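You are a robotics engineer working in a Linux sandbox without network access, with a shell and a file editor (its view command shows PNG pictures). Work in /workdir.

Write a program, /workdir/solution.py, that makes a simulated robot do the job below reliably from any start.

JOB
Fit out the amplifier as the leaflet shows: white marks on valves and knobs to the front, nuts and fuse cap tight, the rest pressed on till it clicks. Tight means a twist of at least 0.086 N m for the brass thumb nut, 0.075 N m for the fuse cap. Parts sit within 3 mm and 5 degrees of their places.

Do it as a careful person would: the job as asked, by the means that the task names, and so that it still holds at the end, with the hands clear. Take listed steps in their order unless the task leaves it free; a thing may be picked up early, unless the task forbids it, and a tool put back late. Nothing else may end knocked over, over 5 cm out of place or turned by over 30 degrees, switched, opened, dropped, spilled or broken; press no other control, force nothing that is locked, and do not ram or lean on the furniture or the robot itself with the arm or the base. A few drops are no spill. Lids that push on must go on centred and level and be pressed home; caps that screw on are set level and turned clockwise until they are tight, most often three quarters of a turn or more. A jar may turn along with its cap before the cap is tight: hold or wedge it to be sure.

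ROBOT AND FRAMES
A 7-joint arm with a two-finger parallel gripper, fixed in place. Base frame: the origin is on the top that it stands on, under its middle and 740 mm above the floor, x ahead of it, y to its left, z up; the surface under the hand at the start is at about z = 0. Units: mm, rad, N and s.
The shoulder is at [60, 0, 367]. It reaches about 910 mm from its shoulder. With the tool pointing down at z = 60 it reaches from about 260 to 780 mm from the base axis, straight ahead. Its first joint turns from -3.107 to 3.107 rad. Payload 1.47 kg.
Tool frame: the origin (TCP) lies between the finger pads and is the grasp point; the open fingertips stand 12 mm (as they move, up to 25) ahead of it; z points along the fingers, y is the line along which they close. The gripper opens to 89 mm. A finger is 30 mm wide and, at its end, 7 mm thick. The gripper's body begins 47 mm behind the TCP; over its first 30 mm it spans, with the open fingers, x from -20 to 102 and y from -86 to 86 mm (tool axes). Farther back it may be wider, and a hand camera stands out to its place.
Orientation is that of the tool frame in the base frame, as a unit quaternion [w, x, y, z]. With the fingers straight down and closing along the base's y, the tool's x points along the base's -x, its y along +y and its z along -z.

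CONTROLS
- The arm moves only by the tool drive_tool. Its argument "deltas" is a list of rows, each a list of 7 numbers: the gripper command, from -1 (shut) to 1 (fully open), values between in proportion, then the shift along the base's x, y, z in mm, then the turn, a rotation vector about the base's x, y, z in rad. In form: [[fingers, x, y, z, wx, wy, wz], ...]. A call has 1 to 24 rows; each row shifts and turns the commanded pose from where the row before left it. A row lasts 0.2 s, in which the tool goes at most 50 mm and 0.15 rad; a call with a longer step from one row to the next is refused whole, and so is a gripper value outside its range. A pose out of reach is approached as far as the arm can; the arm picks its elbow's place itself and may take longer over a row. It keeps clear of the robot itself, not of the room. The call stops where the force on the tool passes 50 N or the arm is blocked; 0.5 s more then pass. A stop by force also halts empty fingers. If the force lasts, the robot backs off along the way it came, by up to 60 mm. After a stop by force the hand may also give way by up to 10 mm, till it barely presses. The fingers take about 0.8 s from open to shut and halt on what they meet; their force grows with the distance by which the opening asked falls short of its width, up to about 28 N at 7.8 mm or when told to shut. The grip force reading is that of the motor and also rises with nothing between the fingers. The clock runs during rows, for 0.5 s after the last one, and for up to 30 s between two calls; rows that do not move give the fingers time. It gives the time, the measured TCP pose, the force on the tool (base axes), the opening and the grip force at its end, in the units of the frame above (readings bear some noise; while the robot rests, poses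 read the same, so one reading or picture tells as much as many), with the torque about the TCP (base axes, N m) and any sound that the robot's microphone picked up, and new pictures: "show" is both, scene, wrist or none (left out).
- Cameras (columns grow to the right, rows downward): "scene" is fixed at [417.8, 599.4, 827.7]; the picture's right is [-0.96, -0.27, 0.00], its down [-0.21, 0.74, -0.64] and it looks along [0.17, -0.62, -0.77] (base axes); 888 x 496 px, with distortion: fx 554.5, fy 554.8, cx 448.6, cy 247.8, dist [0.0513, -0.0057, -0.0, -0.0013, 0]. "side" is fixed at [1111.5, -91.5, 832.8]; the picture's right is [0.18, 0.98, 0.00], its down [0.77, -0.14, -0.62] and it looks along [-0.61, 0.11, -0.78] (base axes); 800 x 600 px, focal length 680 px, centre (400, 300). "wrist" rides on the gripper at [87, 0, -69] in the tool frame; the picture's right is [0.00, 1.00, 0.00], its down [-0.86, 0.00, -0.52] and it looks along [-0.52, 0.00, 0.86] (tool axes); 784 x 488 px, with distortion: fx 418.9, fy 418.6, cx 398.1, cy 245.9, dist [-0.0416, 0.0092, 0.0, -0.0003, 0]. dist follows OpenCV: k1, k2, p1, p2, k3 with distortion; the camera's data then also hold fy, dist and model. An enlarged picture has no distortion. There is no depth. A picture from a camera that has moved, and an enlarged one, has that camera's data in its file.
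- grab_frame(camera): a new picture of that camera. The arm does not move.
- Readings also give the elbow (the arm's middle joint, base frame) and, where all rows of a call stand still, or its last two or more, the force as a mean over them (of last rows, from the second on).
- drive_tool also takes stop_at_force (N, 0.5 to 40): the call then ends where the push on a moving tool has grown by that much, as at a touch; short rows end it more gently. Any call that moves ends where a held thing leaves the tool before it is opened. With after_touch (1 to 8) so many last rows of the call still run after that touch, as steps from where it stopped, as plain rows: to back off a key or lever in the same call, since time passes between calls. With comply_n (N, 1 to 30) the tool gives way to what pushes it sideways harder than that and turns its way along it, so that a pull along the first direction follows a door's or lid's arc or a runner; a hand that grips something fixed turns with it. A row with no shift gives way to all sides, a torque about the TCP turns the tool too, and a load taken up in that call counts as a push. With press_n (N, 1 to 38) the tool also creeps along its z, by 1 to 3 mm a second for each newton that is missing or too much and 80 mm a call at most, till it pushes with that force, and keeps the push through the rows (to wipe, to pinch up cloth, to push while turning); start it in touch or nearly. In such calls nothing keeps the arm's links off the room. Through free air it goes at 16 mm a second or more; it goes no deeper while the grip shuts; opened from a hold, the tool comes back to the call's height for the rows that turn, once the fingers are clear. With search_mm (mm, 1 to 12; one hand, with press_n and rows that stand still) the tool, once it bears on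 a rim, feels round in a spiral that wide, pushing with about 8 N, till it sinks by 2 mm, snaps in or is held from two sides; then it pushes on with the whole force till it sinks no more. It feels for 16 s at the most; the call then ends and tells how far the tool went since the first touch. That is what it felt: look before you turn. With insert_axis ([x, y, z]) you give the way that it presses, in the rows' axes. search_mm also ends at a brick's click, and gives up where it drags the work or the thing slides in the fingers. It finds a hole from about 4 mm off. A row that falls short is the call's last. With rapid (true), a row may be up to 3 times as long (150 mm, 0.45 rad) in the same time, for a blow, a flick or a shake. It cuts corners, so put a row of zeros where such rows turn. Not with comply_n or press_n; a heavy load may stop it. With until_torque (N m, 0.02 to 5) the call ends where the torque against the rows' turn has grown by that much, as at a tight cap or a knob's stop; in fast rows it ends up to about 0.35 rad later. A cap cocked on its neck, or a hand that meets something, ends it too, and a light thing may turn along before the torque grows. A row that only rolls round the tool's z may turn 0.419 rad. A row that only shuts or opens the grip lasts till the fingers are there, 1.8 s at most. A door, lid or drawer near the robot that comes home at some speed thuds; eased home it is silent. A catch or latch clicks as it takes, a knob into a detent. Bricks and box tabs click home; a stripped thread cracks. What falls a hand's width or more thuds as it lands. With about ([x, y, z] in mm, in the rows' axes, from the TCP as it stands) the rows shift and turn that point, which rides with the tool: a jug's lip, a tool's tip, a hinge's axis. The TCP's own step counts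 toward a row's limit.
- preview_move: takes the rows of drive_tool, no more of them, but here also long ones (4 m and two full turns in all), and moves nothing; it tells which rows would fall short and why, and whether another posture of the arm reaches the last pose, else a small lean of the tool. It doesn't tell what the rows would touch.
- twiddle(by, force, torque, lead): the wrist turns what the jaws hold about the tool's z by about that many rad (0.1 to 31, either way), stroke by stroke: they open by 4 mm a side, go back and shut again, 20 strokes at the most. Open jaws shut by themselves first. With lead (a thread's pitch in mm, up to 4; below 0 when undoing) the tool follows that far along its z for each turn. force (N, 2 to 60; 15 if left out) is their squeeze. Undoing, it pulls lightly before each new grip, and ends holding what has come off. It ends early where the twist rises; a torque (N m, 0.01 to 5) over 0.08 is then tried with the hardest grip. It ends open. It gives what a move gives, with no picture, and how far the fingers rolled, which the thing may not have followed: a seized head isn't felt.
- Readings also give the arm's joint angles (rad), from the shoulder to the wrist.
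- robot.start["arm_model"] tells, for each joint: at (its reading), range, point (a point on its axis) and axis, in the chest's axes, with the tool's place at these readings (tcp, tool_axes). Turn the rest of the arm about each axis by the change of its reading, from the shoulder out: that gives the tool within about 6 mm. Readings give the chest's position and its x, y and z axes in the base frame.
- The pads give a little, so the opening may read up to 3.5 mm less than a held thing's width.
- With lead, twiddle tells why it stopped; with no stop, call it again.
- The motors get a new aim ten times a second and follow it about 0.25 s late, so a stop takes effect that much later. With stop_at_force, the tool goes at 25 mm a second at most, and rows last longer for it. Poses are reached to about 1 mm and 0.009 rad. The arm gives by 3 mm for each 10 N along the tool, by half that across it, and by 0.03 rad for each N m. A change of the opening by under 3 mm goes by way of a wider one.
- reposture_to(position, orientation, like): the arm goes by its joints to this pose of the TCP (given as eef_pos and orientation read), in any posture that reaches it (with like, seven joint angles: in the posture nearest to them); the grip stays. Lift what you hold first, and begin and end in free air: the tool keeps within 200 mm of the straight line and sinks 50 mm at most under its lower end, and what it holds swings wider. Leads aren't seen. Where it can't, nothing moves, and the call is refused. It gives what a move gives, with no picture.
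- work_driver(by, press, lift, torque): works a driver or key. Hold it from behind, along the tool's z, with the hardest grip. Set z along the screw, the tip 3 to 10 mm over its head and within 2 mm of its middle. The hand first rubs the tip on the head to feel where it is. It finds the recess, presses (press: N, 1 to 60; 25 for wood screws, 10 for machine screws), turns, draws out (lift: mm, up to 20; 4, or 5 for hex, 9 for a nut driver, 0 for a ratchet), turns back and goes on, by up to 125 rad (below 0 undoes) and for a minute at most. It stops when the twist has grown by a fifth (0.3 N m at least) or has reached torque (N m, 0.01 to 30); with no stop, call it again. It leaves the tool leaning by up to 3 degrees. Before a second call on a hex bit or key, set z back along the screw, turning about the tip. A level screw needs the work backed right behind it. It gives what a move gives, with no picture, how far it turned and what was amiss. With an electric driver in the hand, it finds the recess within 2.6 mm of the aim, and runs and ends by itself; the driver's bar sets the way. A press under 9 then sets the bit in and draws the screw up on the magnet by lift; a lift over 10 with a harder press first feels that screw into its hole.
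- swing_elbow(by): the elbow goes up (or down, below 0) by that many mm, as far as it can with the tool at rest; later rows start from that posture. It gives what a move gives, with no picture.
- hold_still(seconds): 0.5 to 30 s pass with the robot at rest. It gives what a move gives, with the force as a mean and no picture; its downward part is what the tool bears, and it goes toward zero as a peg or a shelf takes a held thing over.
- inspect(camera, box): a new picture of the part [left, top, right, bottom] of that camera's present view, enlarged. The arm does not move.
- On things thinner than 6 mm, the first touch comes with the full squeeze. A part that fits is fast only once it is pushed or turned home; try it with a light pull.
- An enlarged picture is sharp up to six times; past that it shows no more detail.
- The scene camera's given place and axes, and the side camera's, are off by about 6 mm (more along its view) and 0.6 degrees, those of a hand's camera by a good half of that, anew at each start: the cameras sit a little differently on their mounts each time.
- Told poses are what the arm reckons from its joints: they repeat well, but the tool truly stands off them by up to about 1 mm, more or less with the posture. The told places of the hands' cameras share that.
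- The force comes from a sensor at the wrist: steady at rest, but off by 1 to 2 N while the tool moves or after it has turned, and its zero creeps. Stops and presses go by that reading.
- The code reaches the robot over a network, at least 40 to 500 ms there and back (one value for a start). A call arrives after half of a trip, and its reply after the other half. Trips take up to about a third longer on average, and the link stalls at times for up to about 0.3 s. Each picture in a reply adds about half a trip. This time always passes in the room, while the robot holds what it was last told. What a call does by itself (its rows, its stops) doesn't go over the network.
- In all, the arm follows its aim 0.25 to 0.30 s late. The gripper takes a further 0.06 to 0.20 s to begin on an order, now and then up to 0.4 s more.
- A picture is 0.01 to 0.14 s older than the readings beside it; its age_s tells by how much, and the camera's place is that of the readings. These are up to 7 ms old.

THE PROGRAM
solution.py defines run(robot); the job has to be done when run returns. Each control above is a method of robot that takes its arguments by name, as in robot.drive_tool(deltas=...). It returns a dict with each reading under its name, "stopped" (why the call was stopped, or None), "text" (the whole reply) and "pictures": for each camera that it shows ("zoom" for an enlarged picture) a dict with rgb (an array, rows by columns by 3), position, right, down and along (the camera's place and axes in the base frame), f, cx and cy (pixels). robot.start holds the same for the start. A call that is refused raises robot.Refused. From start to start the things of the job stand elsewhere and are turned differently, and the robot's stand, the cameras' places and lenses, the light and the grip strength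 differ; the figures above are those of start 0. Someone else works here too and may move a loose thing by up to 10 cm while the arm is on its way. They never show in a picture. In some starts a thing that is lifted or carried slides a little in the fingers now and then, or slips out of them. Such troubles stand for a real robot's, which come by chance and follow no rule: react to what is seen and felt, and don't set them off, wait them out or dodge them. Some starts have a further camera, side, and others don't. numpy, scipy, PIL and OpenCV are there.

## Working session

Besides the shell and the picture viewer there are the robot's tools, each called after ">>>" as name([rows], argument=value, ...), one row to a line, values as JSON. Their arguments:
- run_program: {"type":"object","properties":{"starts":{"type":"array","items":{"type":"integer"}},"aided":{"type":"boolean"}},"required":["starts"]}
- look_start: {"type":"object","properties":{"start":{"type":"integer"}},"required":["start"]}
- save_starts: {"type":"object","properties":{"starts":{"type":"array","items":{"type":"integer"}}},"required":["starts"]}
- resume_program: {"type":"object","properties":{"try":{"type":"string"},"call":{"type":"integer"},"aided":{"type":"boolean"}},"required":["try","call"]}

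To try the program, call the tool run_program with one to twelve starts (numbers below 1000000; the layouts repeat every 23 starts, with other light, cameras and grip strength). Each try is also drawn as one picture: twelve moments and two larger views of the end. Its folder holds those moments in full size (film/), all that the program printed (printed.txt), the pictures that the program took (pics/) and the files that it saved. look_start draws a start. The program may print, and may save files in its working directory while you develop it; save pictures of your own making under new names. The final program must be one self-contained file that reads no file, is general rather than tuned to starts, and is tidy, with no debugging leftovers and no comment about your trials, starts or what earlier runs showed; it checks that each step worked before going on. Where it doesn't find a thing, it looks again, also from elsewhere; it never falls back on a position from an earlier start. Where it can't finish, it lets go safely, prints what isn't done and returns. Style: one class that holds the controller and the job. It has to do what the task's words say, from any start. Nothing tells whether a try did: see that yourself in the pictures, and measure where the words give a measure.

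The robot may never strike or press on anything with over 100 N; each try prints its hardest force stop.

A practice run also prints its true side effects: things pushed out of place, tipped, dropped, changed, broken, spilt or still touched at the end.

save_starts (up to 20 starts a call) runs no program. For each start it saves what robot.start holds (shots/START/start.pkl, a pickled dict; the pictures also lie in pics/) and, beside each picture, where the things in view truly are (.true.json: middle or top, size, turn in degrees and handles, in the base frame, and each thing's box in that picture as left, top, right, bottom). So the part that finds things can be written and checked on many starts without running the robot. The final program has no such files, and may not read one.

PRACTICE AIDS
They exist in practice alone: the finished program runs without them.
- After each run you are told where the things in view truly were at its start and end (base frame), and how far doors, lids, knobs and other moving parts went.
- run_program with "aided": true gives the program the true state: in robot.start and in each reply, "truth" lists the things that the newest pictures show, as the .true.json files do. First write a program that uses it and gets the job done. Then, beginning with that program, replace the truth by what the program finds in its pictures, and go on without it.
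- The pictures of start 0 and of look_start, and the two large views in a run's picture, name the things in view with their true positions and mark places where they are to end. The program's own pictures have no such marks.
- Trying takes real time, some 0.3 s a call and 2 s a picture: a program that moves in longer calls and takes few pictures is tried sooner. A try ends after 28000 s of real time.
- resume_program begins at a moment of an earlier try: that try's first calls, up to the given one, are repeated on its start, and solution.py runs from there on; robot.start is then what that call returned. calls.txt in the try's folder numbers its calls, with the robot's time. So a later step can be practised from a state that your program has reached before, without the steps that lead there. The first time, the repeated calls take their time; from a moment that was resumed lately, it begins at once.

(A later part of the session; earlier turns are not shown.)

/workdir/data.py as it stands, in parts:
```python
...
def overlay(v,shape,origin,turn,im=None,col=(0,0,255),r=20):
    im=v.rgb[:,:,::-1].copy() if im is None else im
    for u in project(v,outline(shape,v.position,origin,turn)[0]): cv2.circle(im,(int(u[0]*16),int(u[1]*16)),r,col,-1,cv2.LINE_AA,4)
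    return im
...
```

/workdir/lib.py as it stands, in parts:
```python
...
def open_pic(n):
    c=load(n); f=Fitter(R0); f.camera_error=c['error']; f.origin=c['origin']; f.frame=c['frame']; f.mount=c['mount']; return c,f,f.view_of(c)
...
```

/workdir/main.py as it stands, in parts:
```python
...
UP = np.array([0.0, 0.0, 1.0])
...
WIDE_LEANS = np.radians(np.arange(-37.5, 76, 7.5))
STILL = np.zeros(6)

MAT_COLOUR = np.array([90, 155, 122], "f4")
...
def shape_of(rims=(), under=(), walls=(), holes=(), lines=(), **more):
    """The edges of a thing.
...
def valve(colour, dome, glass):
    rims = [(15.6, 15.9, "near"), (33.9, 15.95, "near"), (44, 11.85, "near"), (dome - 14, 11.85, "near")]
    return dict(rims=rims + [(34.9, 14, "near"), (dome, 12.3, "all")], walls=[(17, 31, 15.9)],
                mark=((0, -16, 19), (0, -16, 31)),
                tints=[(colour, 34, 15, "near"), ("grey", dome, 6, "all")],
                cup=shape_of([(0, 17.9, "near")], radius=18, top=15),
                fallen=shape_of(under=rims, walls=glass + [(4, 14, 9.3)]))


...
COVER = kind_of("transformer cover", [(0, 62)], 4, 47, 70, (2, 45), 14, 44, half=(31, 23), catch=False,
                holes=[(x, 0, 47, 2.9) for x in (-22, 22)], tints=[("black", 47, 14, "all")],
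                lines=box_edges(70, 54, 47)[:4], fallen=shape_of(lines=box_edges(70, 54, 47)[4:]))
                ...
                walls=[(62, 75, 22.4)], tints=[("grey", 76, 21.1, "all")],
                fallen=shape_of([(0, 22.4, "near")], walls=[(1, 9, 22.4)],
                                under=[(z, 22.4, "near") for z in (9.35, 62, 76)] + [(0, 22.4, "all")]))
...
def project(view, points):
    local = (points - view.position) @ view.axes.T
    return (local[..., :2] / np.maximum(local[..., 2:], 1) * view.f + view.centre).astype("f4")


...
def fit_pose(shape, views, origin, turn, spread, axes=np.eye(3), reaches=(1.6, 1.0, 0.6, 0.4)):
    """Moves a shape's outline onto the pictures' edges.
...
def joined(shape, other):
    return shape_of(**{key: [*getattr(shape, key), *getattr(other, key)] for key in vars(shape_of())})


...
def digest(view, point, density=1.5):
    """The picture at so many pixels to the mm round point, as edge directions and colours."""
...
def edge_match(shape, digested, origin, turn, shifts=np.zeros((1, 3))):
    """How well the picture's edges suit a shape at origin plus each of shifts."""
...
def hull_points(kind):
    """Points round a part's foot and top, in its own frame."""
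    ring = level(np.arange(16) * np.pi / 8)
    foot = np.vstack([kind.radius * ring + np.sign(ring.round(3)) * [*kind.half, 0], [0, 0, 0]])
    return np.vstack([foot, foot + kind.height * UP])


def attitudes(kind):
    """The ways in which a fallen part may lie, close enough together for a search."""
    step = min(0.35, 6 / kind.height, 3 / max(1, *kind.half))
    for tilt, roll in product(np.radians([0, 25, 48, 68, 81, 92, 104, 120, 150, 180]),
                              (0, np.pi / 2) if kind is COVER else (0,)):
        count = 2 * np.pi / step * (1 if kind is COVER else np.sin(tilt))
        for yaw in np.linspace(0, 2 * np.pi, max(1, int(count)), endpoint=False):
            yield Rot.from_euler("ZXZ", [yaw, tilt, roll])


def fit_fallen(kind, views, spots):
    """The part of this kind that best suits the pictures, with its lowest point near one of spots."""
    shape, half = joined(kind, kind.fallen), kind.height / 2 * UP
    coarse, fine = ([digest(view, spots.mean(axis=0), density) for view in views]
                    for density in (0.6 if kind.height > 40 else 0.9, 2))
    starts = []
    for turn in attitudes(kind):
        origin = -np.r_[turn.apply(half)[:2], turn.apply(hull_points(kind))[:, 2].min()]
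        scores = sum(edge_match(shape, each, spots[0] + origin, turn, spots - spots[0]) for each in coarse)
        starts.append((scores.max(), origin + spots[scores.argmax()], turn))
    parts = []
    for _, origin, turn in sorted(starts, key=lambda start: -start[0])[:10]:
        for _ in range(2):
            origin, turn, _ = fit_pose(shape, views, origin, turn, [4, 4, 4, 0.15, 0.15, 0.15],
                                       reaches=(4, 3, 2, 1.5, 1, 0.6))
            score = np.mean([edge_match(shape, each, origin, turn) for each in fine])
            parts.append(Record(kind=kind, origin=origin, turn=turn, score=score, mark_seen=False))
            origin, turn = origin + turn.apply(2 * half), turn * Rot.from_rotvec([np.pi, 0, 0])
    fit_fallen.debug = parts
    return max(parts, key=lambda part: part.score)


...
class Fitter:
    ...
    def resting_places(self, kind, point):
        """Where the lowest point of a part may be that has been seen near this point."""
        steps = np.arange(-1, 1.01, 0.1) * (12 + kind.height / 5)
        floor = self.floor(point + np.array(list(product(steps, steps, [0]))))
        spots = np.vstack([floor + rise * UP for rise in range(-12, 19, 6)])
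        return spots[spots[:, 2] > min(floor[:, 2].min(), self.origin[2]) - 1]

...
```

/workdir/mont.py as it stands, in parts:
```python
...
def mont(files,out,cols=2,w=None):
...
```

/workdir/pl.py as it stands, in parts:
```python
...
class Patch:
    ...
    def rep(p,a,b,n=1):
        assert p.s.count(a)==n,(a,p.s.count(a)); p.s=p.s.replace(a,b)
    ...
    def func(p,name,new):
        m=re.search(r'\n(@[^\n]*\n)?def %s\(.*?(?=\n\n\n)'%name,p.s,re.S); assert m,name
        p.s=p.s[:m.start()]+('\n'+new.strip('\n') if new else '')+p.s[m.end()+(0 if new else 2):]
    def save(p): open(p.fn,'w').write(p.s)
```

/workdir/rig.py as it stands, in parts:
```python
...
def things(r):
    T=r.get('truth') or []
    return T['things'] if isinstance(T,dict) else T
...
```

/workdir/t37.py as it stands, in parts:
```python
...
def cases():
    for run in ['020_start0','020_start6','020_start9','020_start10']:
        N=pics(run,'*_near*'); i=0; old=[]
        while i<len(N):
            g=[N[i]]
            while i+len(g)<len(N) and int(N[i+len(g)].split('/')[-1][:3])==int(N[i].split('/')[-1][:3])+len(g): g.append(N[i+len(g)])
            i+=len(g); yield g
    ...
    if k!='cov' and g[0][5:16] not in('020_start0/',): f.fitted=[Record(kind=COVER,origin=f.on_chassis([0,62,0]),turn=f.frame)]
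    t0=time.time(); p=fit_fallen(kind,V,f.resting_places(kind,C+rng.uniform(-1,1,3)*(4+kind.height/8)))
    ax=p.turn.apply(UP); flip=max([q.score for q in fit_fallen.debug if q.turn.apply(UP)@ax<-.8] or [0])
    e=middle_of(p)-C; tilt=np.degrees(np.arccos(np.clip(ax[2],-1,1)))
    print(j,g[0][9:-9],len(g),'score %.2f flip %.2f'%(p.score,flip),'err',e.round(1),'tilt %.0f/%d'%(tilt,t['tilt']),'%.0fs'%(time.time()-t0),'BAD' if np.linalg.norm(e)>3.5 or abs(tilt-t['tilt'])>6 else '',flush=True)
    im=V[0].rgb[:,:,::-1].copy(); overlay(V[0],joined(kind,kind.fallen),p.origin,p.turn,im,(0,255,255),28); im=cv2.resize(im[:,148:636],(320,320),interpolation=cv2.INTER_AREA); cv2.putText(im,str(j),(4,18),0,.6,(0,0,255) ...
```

```bash
cd /workdir && cat rig.py lib.py data.py pl.py brief.sh src/wrapper.py
```

```text
from main import *
import pickle,time,os
np.set_printoptions(precision=2,suppress=True,linewidth=200)
NAMES={'transformer cover':COVER,'long fuse':FUSE,'brass thumb nut':NUT,'blue can capacitor':CAPACITOR,'small valve':SMALL_VALVE,'large valve':LARGE_VALVE,'valve guard':GUARD,'fuse cap':FUSE_CAP,'red lamp lens':LENS,'large volume knob':LARGE_KNOB,'small input knob':SMALL_KNOB}
SHORT=dict(zip([k.name for k in LEAFLET],'cov nut cap sv lv gu fu fc le lk sk'.split()))
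def true_part(t):
    k=NAMES[t['name']]
    return Record(kind=k,origin=np.array([*t['centre'][:2],12.]),turn=spin(wrap(np.radians(t['yaw']))))
def things(r):
    T=r.get('truth') or []
    return T['things'] if isinstance(T,dict) else T
class Spy:
    def __init__(s,robot): s.robot=robot; s.start=robot.start; s.Refused=robot.Refused; s.n=0; s.last=robot.start; s.log=open('trace.txt','w'); s.where=''; s.wall=-999
    def __getattr__(s,name):
        def call(**kw):
            s.n+=1; r=s.last=getattr(s.robot,name)(**kw)
            if name not in('inspect','grab_frame'):
                d=np.array(kw.get('deltas',[[0]*7])); o={k:v for k,v in kw.items() if k not in('deltas','show')}
                extra=[l for l in r['text'].split('\n') if l.startswith(('heard','stopped','out of','felt','the '))]
                print(s.n,s.where,'t',r['time'],'n',len(d),'g %.2f'%d[0,0],d[:,1:].sum(0),o,'p',r['eef_pos'],'F',r['force'],'M',r['moment'],'op',r['opening'],r['grasp_force'],'el',r.get('elbow'),name,'q7',r['joint angles'][6],extra,file=s.log,flush=True)
                e=r['elbow']; s.wall=max(s.wall,-(e[0]+e[1])*.7071)
                if r['stopped'] and 'changed by as much' not in r['text'] and 'torque' not in r['text']: print('      ##',r['text'].replace('\n',' | ')[-400:])
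                for l in extra:
                    if l.startswith(('heard','out of','the ')) or l.startswith('stopped') and 'changed by as much' not in l and 'torque' not in l: print('      #',s.n,'t',r['time'],l[:200])
            return r
        return call
class Rig(Fitter):
    def __init__(s,robot):
        super().__init__(Spy(robot)); s.count_=0; s.kind='x'; s.stack=[]; s.seen=[]
        for name in 'find_chassis calibrate scan sight take measure_hold hover insert lower press_home release screw_on tighten seems_seated approach align travel mark_error press_on'.split(): s.wrap(name)
    def wrap(s,name):
        fn=getattr(s,name)
        def call(*a,**k):
            s.stack.append(name); s.robot.where='/'.join(s.stack)
            try: r=fn(*a,**k)
            finally: s.stack.pop(); s.robot.where='/'.join(s.stack)
            h=getattr(s,'after_'+name,None)
            if h: h(r,*a)
            return r
        setattr(s,name,call)
    def t(s): return '[%d t%.0f]'%(s.robot.n,s.reading['time'])
    def fit(s,kind,seat):
        s.kind=SHORT[kind.name]; print(s.t(),'==',kind.name,s.loc(seat)); return super().fit(kind,seat)
    def survey(s,sides):
        super().survey(sides); print(s.t(),'survey',sides,' '.join('%s(%.0f,%.0f %.2f)'%(SHORT[p.kind.name],*s.loc(p.origin)[:2],p.score) for p in s.loose))
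    def after_calibrate(s,r): print(s.t(),'cal',s.camera_error[:3],np.degrees(s.camera_error[3:]),s.origin,'%.2f'%np.degrees(s.front()))
    def adjust(s,S):
        r=super().adjust(S); print('  BA',len(S),'%.2f %.2f'%(r.mean(),r.max())); return r
    def after_approach(s,w,part,seat):
        if w: print('   grasp',s.loc(part.origin),'turn %.1f'%np.degrees((part.turn*s.frame.inv()).as_rotvec()[2]),'yaw %.0f lean %.0f cost %.0f'%(np.degrees(w.yaw),np.degrees(w.lean),w.cost))
    def nearest(s,kind,c):
        T=[t for t in things(s.robot.last) if NAMES.get(t['name']) is kind]
        return min(T,key=lambda t:np.linalg.norm(np.array(t['centre'])-c)) if T else None
    def after_measure_hold(s,r):
        p=s.held; P,R=s.pose(); turn=R*p.tilt; c=s.foot()+turn.apply(UP)*p.kind.height/2; t=s.nearest(p.kind,c)
        print('   hold',p.offset,'tilt',np.degrees((p.tilt*Rot.from_rotvec([np.pi,0,0])).as_euler('zyx')),'op',s.reading['opening'],'fit',np.array([r,*s.debug]),*(('true-est',R.inv().apply(t['centre']-c),'yaw %.1f'%np.degrees(wrap(np.radians(t['yaw'])-turn.as_euler('ZYX')[0]))) if t else ()))
    def recover(s):
        print('   TROUBLE at',s.loc(s.pose()[0]),s.robot.last['text'].replace('\n',' | ')[:60]); super().recover()
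    def after_lower(s,r,*a): print('   lower %.1f'%s.gap(a[0]),'xy',(s.foot()-a[0])[:2],s.reading['force'])
    def after_press_home(s,r,seat,*a): print('   pressed',s.foot()-seat,s.reading['force'])
    def after_mark_error(s,r,kind,seat,turn):
        t=s.nearest(kind,seat+UP*kind.height/2); print('   mark %.1f plain %.2f'%s.debug,t and t['yaw'])
    def after_tighten(s,r,*a): print(s.t(),'  tighten %.3f'%r)
    def after_seems_seated(s,r,kind,seat,turn):
        t=s.nearest(kind,seat+UP*kind.height/2); print(s.t(),'  seat' if r else '  UNSEATED','(%.2f %d)'%s.debug,t and (t['centre'],t['yaw']))
    def look(s,points):
        v=super().look(points); r=s.robot.last; s.count_+=1
        pic=dict(r['pictures']['zoom']); pic['rgb']=cv2.imencode('.png',pic['rgb'][:,:,::-1])[1]
        pic.update(p=s.reading['eef_pos'],q=s.reading['orientation'],opening=s.reading['opening'],joints=s.reading['joint angles'],truth=r.get('truth'),time=r.get('time'),error=s.camera_error,origin=s.origin,frame=s.frame,mount=s.mount,call=s.robot.n,
            held=s.held and (s.held.kind.name,s.held.offset,s.held.tilt))
        pickle.dump(pic,open(f'{s.count_:03d}_{s.kind}_{s.stack[-1] if s.stack else "x"}.pkl','wb'))
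        for t in things(r):
            if t['name'] in NAMES:
                k=NAMES[t['name']]; c=np.array(t['centre'])
                known=[p.origin for p in s.loose+s.fitted if p.kind is k]+([s.foot()] if s.held and s.held.kind is k else [])
                if s.loose and known and min(np.linalg.norm((c-o)[:2]) for o in known)>5 and not(s.held and s.held.kind is k) and (t['name'],tuple(c)) not in s.seen:
                    s.seen.append((t['name'],tuple(c))); print('   !! ELSEWHERE',s.t(),s.stack,{q:t[q] for q in t if q not in('box','size')},s.loc(c))
        return v
    def loc(s,p): return s.frame.inv().apply(np.array(p)-s.origin)
def load(n):
    c=pickle.load(open(n,'rb'))
    if c['rgb'].ndim<3: c['rgb']=cv2.imdecode(c['rgb'],1)[:,:,::-1].copy()
    return c
class Dropper(Rig):
    """practice only: lets go of the part on the way"""
    drop=None
    def drive(s,steps,**o):
        if s.drop is not None and s.held and 'travel' in s.stack and len(steps)>=4 and np.linalg.norm(np.sum(steps,0)[:2])>60:
            k=min(int(s.drop*len(steps)),len(steps),22); s.drop=None; w=min(1,2*(s.held.width+14)/FULL_OPENING-1)
            steps=list(steps)+[STILL]*2
            rows=[[-1. if i<k else w,*map(float,st)] for i,st in enumerate(steps[:k+2])]
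            s.note(s.robot.drive_tool(deltas=rows,show='none')); print('   DROP',s.held.kind.name,'at',s.loc(s.foot())); s.aim=s.pose()
            s.note(s.robot.drive_tool(deltas=[[w,0,0,20,0,0,0]]*2,show='none')); s.aim=s.pose()
            s.opening=0; return super().drive([STILL])
        return super().drive(steps,**o)
from data import *
def pose_of(c): return np.array(c['p']),Rot.from_quat(np.roll(c['q'],-1))
def open_pic(n):
    c=load(n); f=Fitter(R0); f.camera_error=c['error']; f.origin=c['origin']; f.frame=c['frame']; f.mount=c['mount']; return c,f,f.view_of(c)
def pics(run,pat): return sorted(glob.glob(f'runs/{run}/{pat}.pkl'))
def sheet(names,out='view/a.png',cols=3,w=520):
    ims=[]
    for n in names:
        im=load(n)['rgb'][:,:,::-1].copy(); im=cv2.resize(im,(w,int(w*im.shape[0]/im.shape[1])),interpolation=cv2.INTER_AREA); cv2.putText(im,n[5:-4],(4,16),0,.5,(0,255,255),1,cv2.LINE_AA); ims.append(im)
    mont(ims,out,cols)
from rig import *
from mont import mont
import glob,json
class R0: start=pickle.load(open('shots/0/start.pkl','rb')); Refused=Exception
NOM=dict(cov=[(-200,90,3)],nut=[(-285,95,0),(-340,95,0)],cap=[(200,95,0),(275,95,0)],sv=[(-190,5,35),(190,5,-50)],lv=[(-262,5,-21),(262,5,30)],gu=[(-345,0,0),(345,0,0)],fu=[(-190,-100,0)],fc=[(-255,-100,0)],le=[(-320,-100,0)],lk=[(200,-100,40)],sk=[(275,-100,-25)])
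KIND={v:k for k in LEAFLET for n,v in SHORT.items() if n==k.name}
def calibrated(run,pat='*_cal.pkl',fix=True):
    f=Fitter(R0); S=[]
    for n in sorted(glob.glob(f'runs/{run}/{pat}')):
        c=load(n); f.origin=np.array([500.4,-15.2,61.]); f.frame=spin(np.radians(135)); f.mount=c.get('mount'); S+=f.sight_sockets(f.view_of(c))
    def misses(v):
        return np.r_[np.array([on_plane(f.remount(w,v[:6]),p,v[8]+SOCKET_TOP)-v[6:9]-f.frame.apply([x,0,0]) for w,x,p in S])[:,:2].ravel(),v[:3]*.05,v[3:6]*30]
    r=least_squares(misses,np.r_[np.zeros(6),f.origin],x_scale="jac",loss="soft_l1",f_scale=.2); print("res",np.sort(abs(r.fun))[-4:]); f.camera_error=r.x[:6]; f.origin=r.x[6:]
    return f
def nominal(f,k,i):
    x,y,a=NOM[k][i]; return Record(kind=KIND[k],origin=f.on_chassis([x,y-7,-50]),turn=spin(np.radians(135+a)))
def overlay(v,shape,origin,turn,im=None,col=(0,0,255),r=20):
    im=v.rgb[:,:,::-1].copy() if im is None else im
    for u in project(v,outline(shape,v.position,origin,turn)[0]): cv2.circle(im,(int(u[0]*16),int(u[1]*16)),r,col,-1,cv2.LINE_AA,4)
    return im
def crop(v,im,part,size=480,m=8):
    k=part.kind; rr=k.radius+k.half[0]+m; u=project(v,np.array([part.origin+rr*level(a)+z*UP for a in np.arange(8)*np.pi/4 for z in(0,k.height)]))
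    c=(u.min(0)+u.max(0))/2; h=(u.max(0)-u.min(0)).max()/2; s=size/2/h
    return lambda P:(project(v,P)-c)*s+size/2, cv2.warpAffine(im,np.array([[s,0,size/2-s*c[0]],[0,s,size/2-s*c[1]]]),(size,size),flags=cv2.INTER_CUBIC)
def shown(v,part,shape=None,size=480):
    pr,im=crop(v,v.rgb[:,:,::-1].copy(),part,size)
    for u in pr(outline(shape or part.kind,v.position,part.origin,part.turn)[0]): cv2.circle(im,(int(u[0]*16),int(u[1]*16)),18,(0,255,255),-1,cv2.LINE_AA,4)
    return im
import re
class Patch:
    def __init__(p,fn='/workdir/main.py'): p.fn=fn; p.s=open(fn).read()
    def rep(p,a,b,n=1):
        assert p.s.count(a)==n,(a,p.s.count(a)); p.s=p.s.replace(a,b)
    def find(p,name):
        m=re.search(r'\n(    @staticmethod\n)?    def %s\(.*?(?=\n    (?:def |@|# )|\n\ndef |\Z)'%name,p.s,re.S); assert m,name; return m
    def method(p,name,new):
        m=p.find(name); p.s=p.s[:m.start()]+('\n'+new.strip('\n')+'\n' if new else '')+p.s[m.end():]
    def after(p,name,new):
        m=p.find(name); p.s=p.s[:m.end()]+'\n'+new.strip('\n')+'\n'+p.s[m.end():]
    def func(p,name,new):
        m=re.search(r'\n(@[^\n]*\n)?def %s\(.*?(?=\n\n\n)'%name,p.s,re.S); assert m,name
        p.s=p.s[:m.start()]+('\n'+new.strip('\n') if new else '')+p.s[m.end()+(0 if new else 2):]
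    def save(p): open(p.fn,'w').write(p.s)
#!/bin/bash
# unusual lines of the logs
for f in "$@"; do echo "=== $f"; grep -v -E "^   (lower|grasp|pressed)|^   hold.*fit \[ ?0\. |  seat \(|   mark -?[01]\.|  BA|snap|it sank and bears|out of reach|cal \[|tighten 0\.(1[3-9]|[2-9])" $f/log.txt | awk '/ == /{h=$0; next} {if(h){print h; h=""} print}' | cut -c1-${W:-210}; done
import sys; sys.path.insert(0,'/workdir')
from rig import *
import traceback
def run(robot):
    out=sys.stdout; sys.stdout=open('log.txt','w',buffering=1)
    t0=time.time(); f=Rig(robot)
    try: f.run()
    except Exception: print(traceback.format_exc()[-900:])
    print('real %.0f wall %.0f fitted %d'%(time.time()-t0,f.robot.wall,len(f.fitted))); sys.stdout=out; print(open('log.txt').read().splitlines()[-1])
```

```bash
cd /workdir && cat > t38.py <<'E'
from t37 import *
ims=[]
for j,g in enumerate(cases()):
    if j not in (21,22,29,30,31,32,43,45,3): continue
    k=g[0].split('_')[-2]; kind=KIND[k]; V=[]
    for n in g: c,f,v=open_pic(n); V.append(v)
    T=[t for t in things(c) if NAMES.get(t['name']) is kind]; t=min(T,key=lambda t:np.linalg.norm(project(v,np.array(t['centre']))-[392,244])); C=np.array(t['centre'])-[.5,0,1]
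    shape=joined(kind,kind.fallen); fine=[digest(v,C,2) for v in V]; coarse=[digest(v,C,.6) for v in V]
    best=[]
    for yaw in np.radians(np.arange(0,360,2)):
        turn=Rot.from_euler('ZXZ',[yaw,np.radians(t['tilt']),0]); o=C-turn.apply(UP)*kind.height/2
        best.append((np.mean([edge_match(shape,d,o,turn) for d in fine]),o,turn))
    s,o,turn=max(best,key=lambda b:b[0])
    sp=f.resting_places(kind,C); low=o[2]+turn.apply(hull_points(kind))[:,2].min()
    print(j,k,{q:t[q] for q in t if q not in('box','name')},'score %.2f'%s,'coarse %.2f'%np.mean([edge_match(shape,d,o,turn) for d in coarse]),'low',round(low,1),'spots z',np.unique(sp[np.linalg.norm((sp-C)[:,:2],axis=1)<4][:,2].round()))
    im=V[0].rgb[:,:,::-1].copy(); overlay(V[0],shape,o,turn,im,(0,255,255),24); ims.append(cv2.resize(im[:,148:636],(400,400),interpolation=cv2.INTER_AREA))
mont(ims,'view/a.png',3)
E
OMP_NUM_THREADS=1 python3 t38.py
```

```text
3 cap {'centre': [420.0, -182.0, 17.0], 'size': [30.0, 30.0, 48.0], 'yaw': 8.0, 'tilt': 84, 'foot_top_z': [-4.0, 38.0]} score 0.38 coarse 0.37 low -1.4 spots z [29. 35. 41. 47. 53. 59.]
21 lv {'centre': [435.0, 159.0, 28.0], 'size': [34.0, 34.0, 102.0], 'yaw': 132.0, 'tilt': 89, 'foot_top_z': [4.0, 53.0]} score 0.52 coarse 0.25 low 9.1 spots z [11. 17. 23. 29.]
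22 gu {'centre': [664.0, -85.0, 34.0], 'size': [45.0, 45.0, 76.0], 'yaw': -16.0, 'tilt': 90, 'foot_top_z': [4.0, 65.0]} score 0.41 coarse 0.19 low 10.5 spots z [11. 17. 23. 29.]
29 lv {'centre': [613.0, -177.0, 27.0], 'size': [34.0, 34.0, 102.0], 'yaw': -153.0, 'tilt': 92, 'foot_top_z': [2.0, 52.0]} score 0.41 coarse 0.20 low 7.2 spots z [12. 18. 24. 30.]
30 lv {'centre': [511.0, 25.0, 78.0], 'size': [34.0, 34.0, 102.0], 'yaw': 33.0, 'tilt': 89, 'foot_top_z': [57.0, 100.0]} score 0.52 coarse 0.22 low 59.1 spots z [62. 68. 74. 80.]
31 gu {'centre': [649.0, -114.0, 34.0], 'size': [45.0, 45.0, 76.0], 'yaw': -104.0, 'tilt': 90, 'foot_top_z': [8.0, 61.0]} score 0.47 coarse 0.27 low 10.5 spots z [12. 18. 24. 30.]
32 gu {'centre': [394.0, 155.0, 35.0], 'size': [45.0, 45.0, 76.0], 'yaw': 43.0, 'tilt': 90, 'foot_top_z': [7.0, 62.0]} score 0.40 coarse 0.26 low 11.5 spots z [12. 18. 24. 30.]
43 lv {'centre': [332.0, 87.0, 27.0], 'size': [34.0, 34.0, 102.0], 'yaw': 50.0, 'tilt': 92, 'foot_top_z': [2.0, 52.0]} score 0.53 coarse 0.28 low 7.2 spots z [11. 17. 23. 29.]
45 gu {'centre': [261.0, 239.0, 35.0], 'size': [45.0, 45.0, 76.0], 'yaw': -139.0, 'tilt': 90, 'foot_top_z': [8.0, 61.0]} score 0.39 coarse 0.19 low 11.5 spots z [11. 17. 23. 29.]
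```

View /workdir/view/a.png

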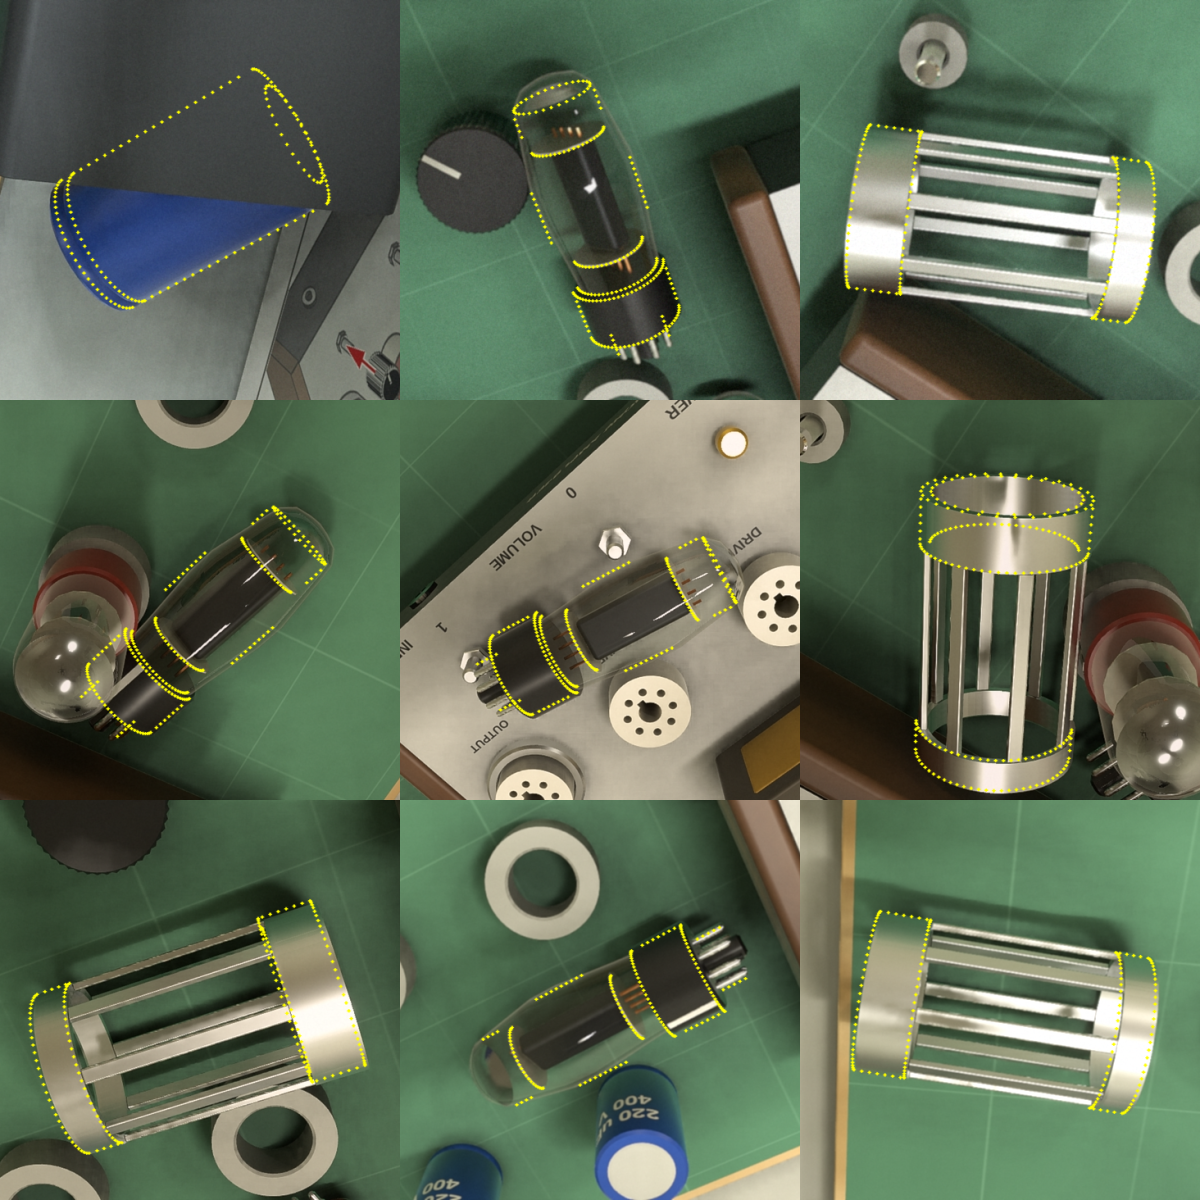

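```bash
cd /workdir && python3 - <<'E'
from pl import *
p=Patch()
p.rep("fallen=shape_of(under=rims, walls=glass + [(4, 14, 9.3)]))","fallen=shape_of(under=rims, walls=glass + [(4, 14, 9.3), (46, dome - 16, 6.5)]))")
p.rep("walls=[(1, 9, 22.4)],","walls=[(1, 9, 22.4), (12, 60, 21), (12, 60, 9)],")
p.func('attitudes','''
def attitudes(kind, tilt):
    """The ways in which a part may lie at this tilt, close enough together for a search."""
    step = min(0.35, 9 / kind.height, 5 / max(1, *kind.half))
    count = 2 * np.pi / step * (1 if kind is COVER else np.sin(tilt))
    for yaw, roll in product(np.linspace(0, 2 * np.pi, max(1, int(count)), endpoint=False),
                             (0, np.pi / 2) if kind is COVER else (0,)):
        yield Rot.from_euler("ZXZ", [yaw, tilt, roll])
''')
p.func('fit_fallen','''
def fit_fallen(kind, views, spots):
    """Poses of a part of this kind that suit the pictures, with its lowest point near one of spots."""
    shape, half, centre = joined(kind, kind.fallen), kind.height / 2 * UP, spots.mean(axis=0)
    coarse, fine = ([digest(view, centre, density) for view in views]
                    for density in (0.7 if kind.height > 40 else 1.0, 2))
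    for tilt in TILTS:
        starts = []
        for turn in attitudes(kind, tilt):
            origin = -np.r_[turn.apply(half)[:2], turn.apply(hull_points(kind))[:, 2].min()]
            scores = sum(edge_match(shape, each, centre + origin, turn, spots - centre) for each in coarse)
            starts.append((scores.max(), origin + spots[scores.argmax()], turn))
        for _, origin, turn in sorted(starts, key=lambda start: -start[0])[:2]:
            for _ in range(2):
                origin, turn, _ = fit_pose(shape, views, origin, turn, [4, 4, 4, 0.15, 0.15, 0.15],
                                           reaches=(4, 3, 2, 1.5, 1, 0.6))
                score = np.mean([edge_match(shape, each, origin, turn) for each in fine])
                yield Record(kind=kind, origin=origin, turn=turn, score=score, mark_seen=False)
                origin, turn = origin + turn.apply(2 * half), turn * Rot.from_rotvec([np.pi, 0, 0])
''')
p.rep("STILL = np.zeros(6)\n","TILTS = np.radians([0, 25, 48, 68, 81, 91, 102, 120, 150, 180])\nSTILL = np.zeros(6)\n")
p.save()
s=open('t37.py').read()
s=s.replace("p=fit_fallen(kind,V,f.resting_places(kind,C+rng.uniform(-1,1,3)*(4+kind.height/8)))","P=list(fit_fallen(kind,V,f.resting_places(kind,C+rng.uniform(-1,1,3)*(4+kind.height/8)))); p=max(P,key=lambda q:q.score); pickle.dump([(q.origin,q.turn,q.score) for q in P],open('view/P%02d.pkl'%j,'wb'))").replace("fit_fallen.debug","P")
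open('t37.py','w').write(s)
E
(OMP_NUM_THREADS=1 python3 t37.py 0 > o0.txt &  OMP_NUM_THREADS=1 python3 t37.py 1 > o1.txt; wait); cat o0.txt o1.txt | sort -n | grep -E "BAD|lv|gu|cov"
```

```text
0 start0/022_cov 3 score 0.45 flip 0.32 err [ 2.5 -1.3  2.2] tilt 160/90 51s BAD
3 start0/049_cap 3 score 0.34 flip 0.25 err [4.6 5.5 8.9] tilt 44/84 15s BAD
7 start0/091_gu 3 score 0.66 flip 0.53 err [ 0.4  0.5 -1.1] tilt 25/25 29s 
8 start0/100_gu 3 score 0.59 flip 0.53 err [ 0.6 -0.2 -0.7] tilt 24/26 32s 
11 start0/127_le 3 score 0.80 flip 0.78 err [ 7.8 21.7 -0.2] tilt 1/0 3s BAD
14 start6/022_cov 3 score 0.64 flip 0.62 err [ 0.4 -0.5 -0.1] tilt 0/0 42s 
16 start6/040_nut 3 score 0.62 flip 0.61 err [ 0.4 -0.2 -2. ] tilt 4/180 4s BAD
21 start6/095_lv 3 score 0.55 flip 0.25 err [ 0.8 -0.1  1.4] tilt 89/89 31s 
22 start6/104_gu 3 score 0.48 flip 0.34 err [-1.5  1.2  1.5] tilt 90/90 30s 
23 start6/113_gu 3 score 0.52 flip 0.51 err [0.3 0.3 9.4] tilt 180/0 27s BAD
26 start9/022_cov 3 score 0.70 flip 0.68 err [ 0.2 -0.3  2. ] tilt 106/73 49s BAD
27 start9/031_nut 3 score 0.38 flip 0.33 err [ 0.8 -3.1  8.6] tilt 70/90 3s BAD
29 start9/055_lv 3 score 0.47 flip 0.20 err [-0.2 -1.2  2.6] tilt 92/92 33s 
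30 start9/065_lv 3 score 0.55 flip 0.25 err [-0.2 -0.1  1.9] tilt 90/89 48s 
31 start9/074_gu 3 score 0.58 flip 0.41 err [ 0.3 -0.1  2. ] tilt 89/90 32s 
32 start9/083_gu 3 score 0.61 flip 0.45 err [-0.  -1.3  1.7] tilt 90/90 27s 
37 start9/128_sk 3 score 0.45 flip 0.39 err [-18.1   6.1  13.8] tilt 76/0 4s BAD
38 start10/022_cov 3 score 0.67 flip 0.66 err [ 0.   0.4 -0.1] tilt 107/73 39s BAD
39 start10/031_nut 1 score 0.66 flip 0.50 err [ 9.8 -4.4 24.8] tilt 23/53 2s BAD
42 start10/067_lv 3 score 0.50 flip 0.24 err [ 0.4 -0.4  0.9] tilt 92/92 30s 
43 start10/077_lv 3 score 0.54 flip 0.25 err [0.3 0.6 1.3] tilt 91/92 32s 
44 start10/086_gu 3 score 0.46 flip 0.45 err [ 3.4 -0.6  6. ] tilt 178/0 31s BAD
45 start10/095_gu 3 score 0.57 flip 0.43 err [ 0.1 -0.6  0.2] tilt 89/90 41s 
```

```bash
cd /workdir && cat > t39.py <<'E'
from t37 import *
ims=[]
for j,g in enumerate(cases()):
    if j not in (0,14,26,38,23,44,16): continue
    for n in g[:3 if j in(0,26,38) else 1 if j in (14,16) else 2]:
        c,f,v=open_pic(n); im=v.rgb[:,:,::-1].copy(); im=cv2.resize(im[:,148:636],(260,260),interpolation=cv2.INTER_AREA); cv2.putText(im,str(j),(4,18),0,.6,(0,0,255),2); ims.append(im)
mont(ims,'view/a.png',5)
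E
OMP_NUM_THREADS=1 python3 t39.py
```

```text
(no output)
```

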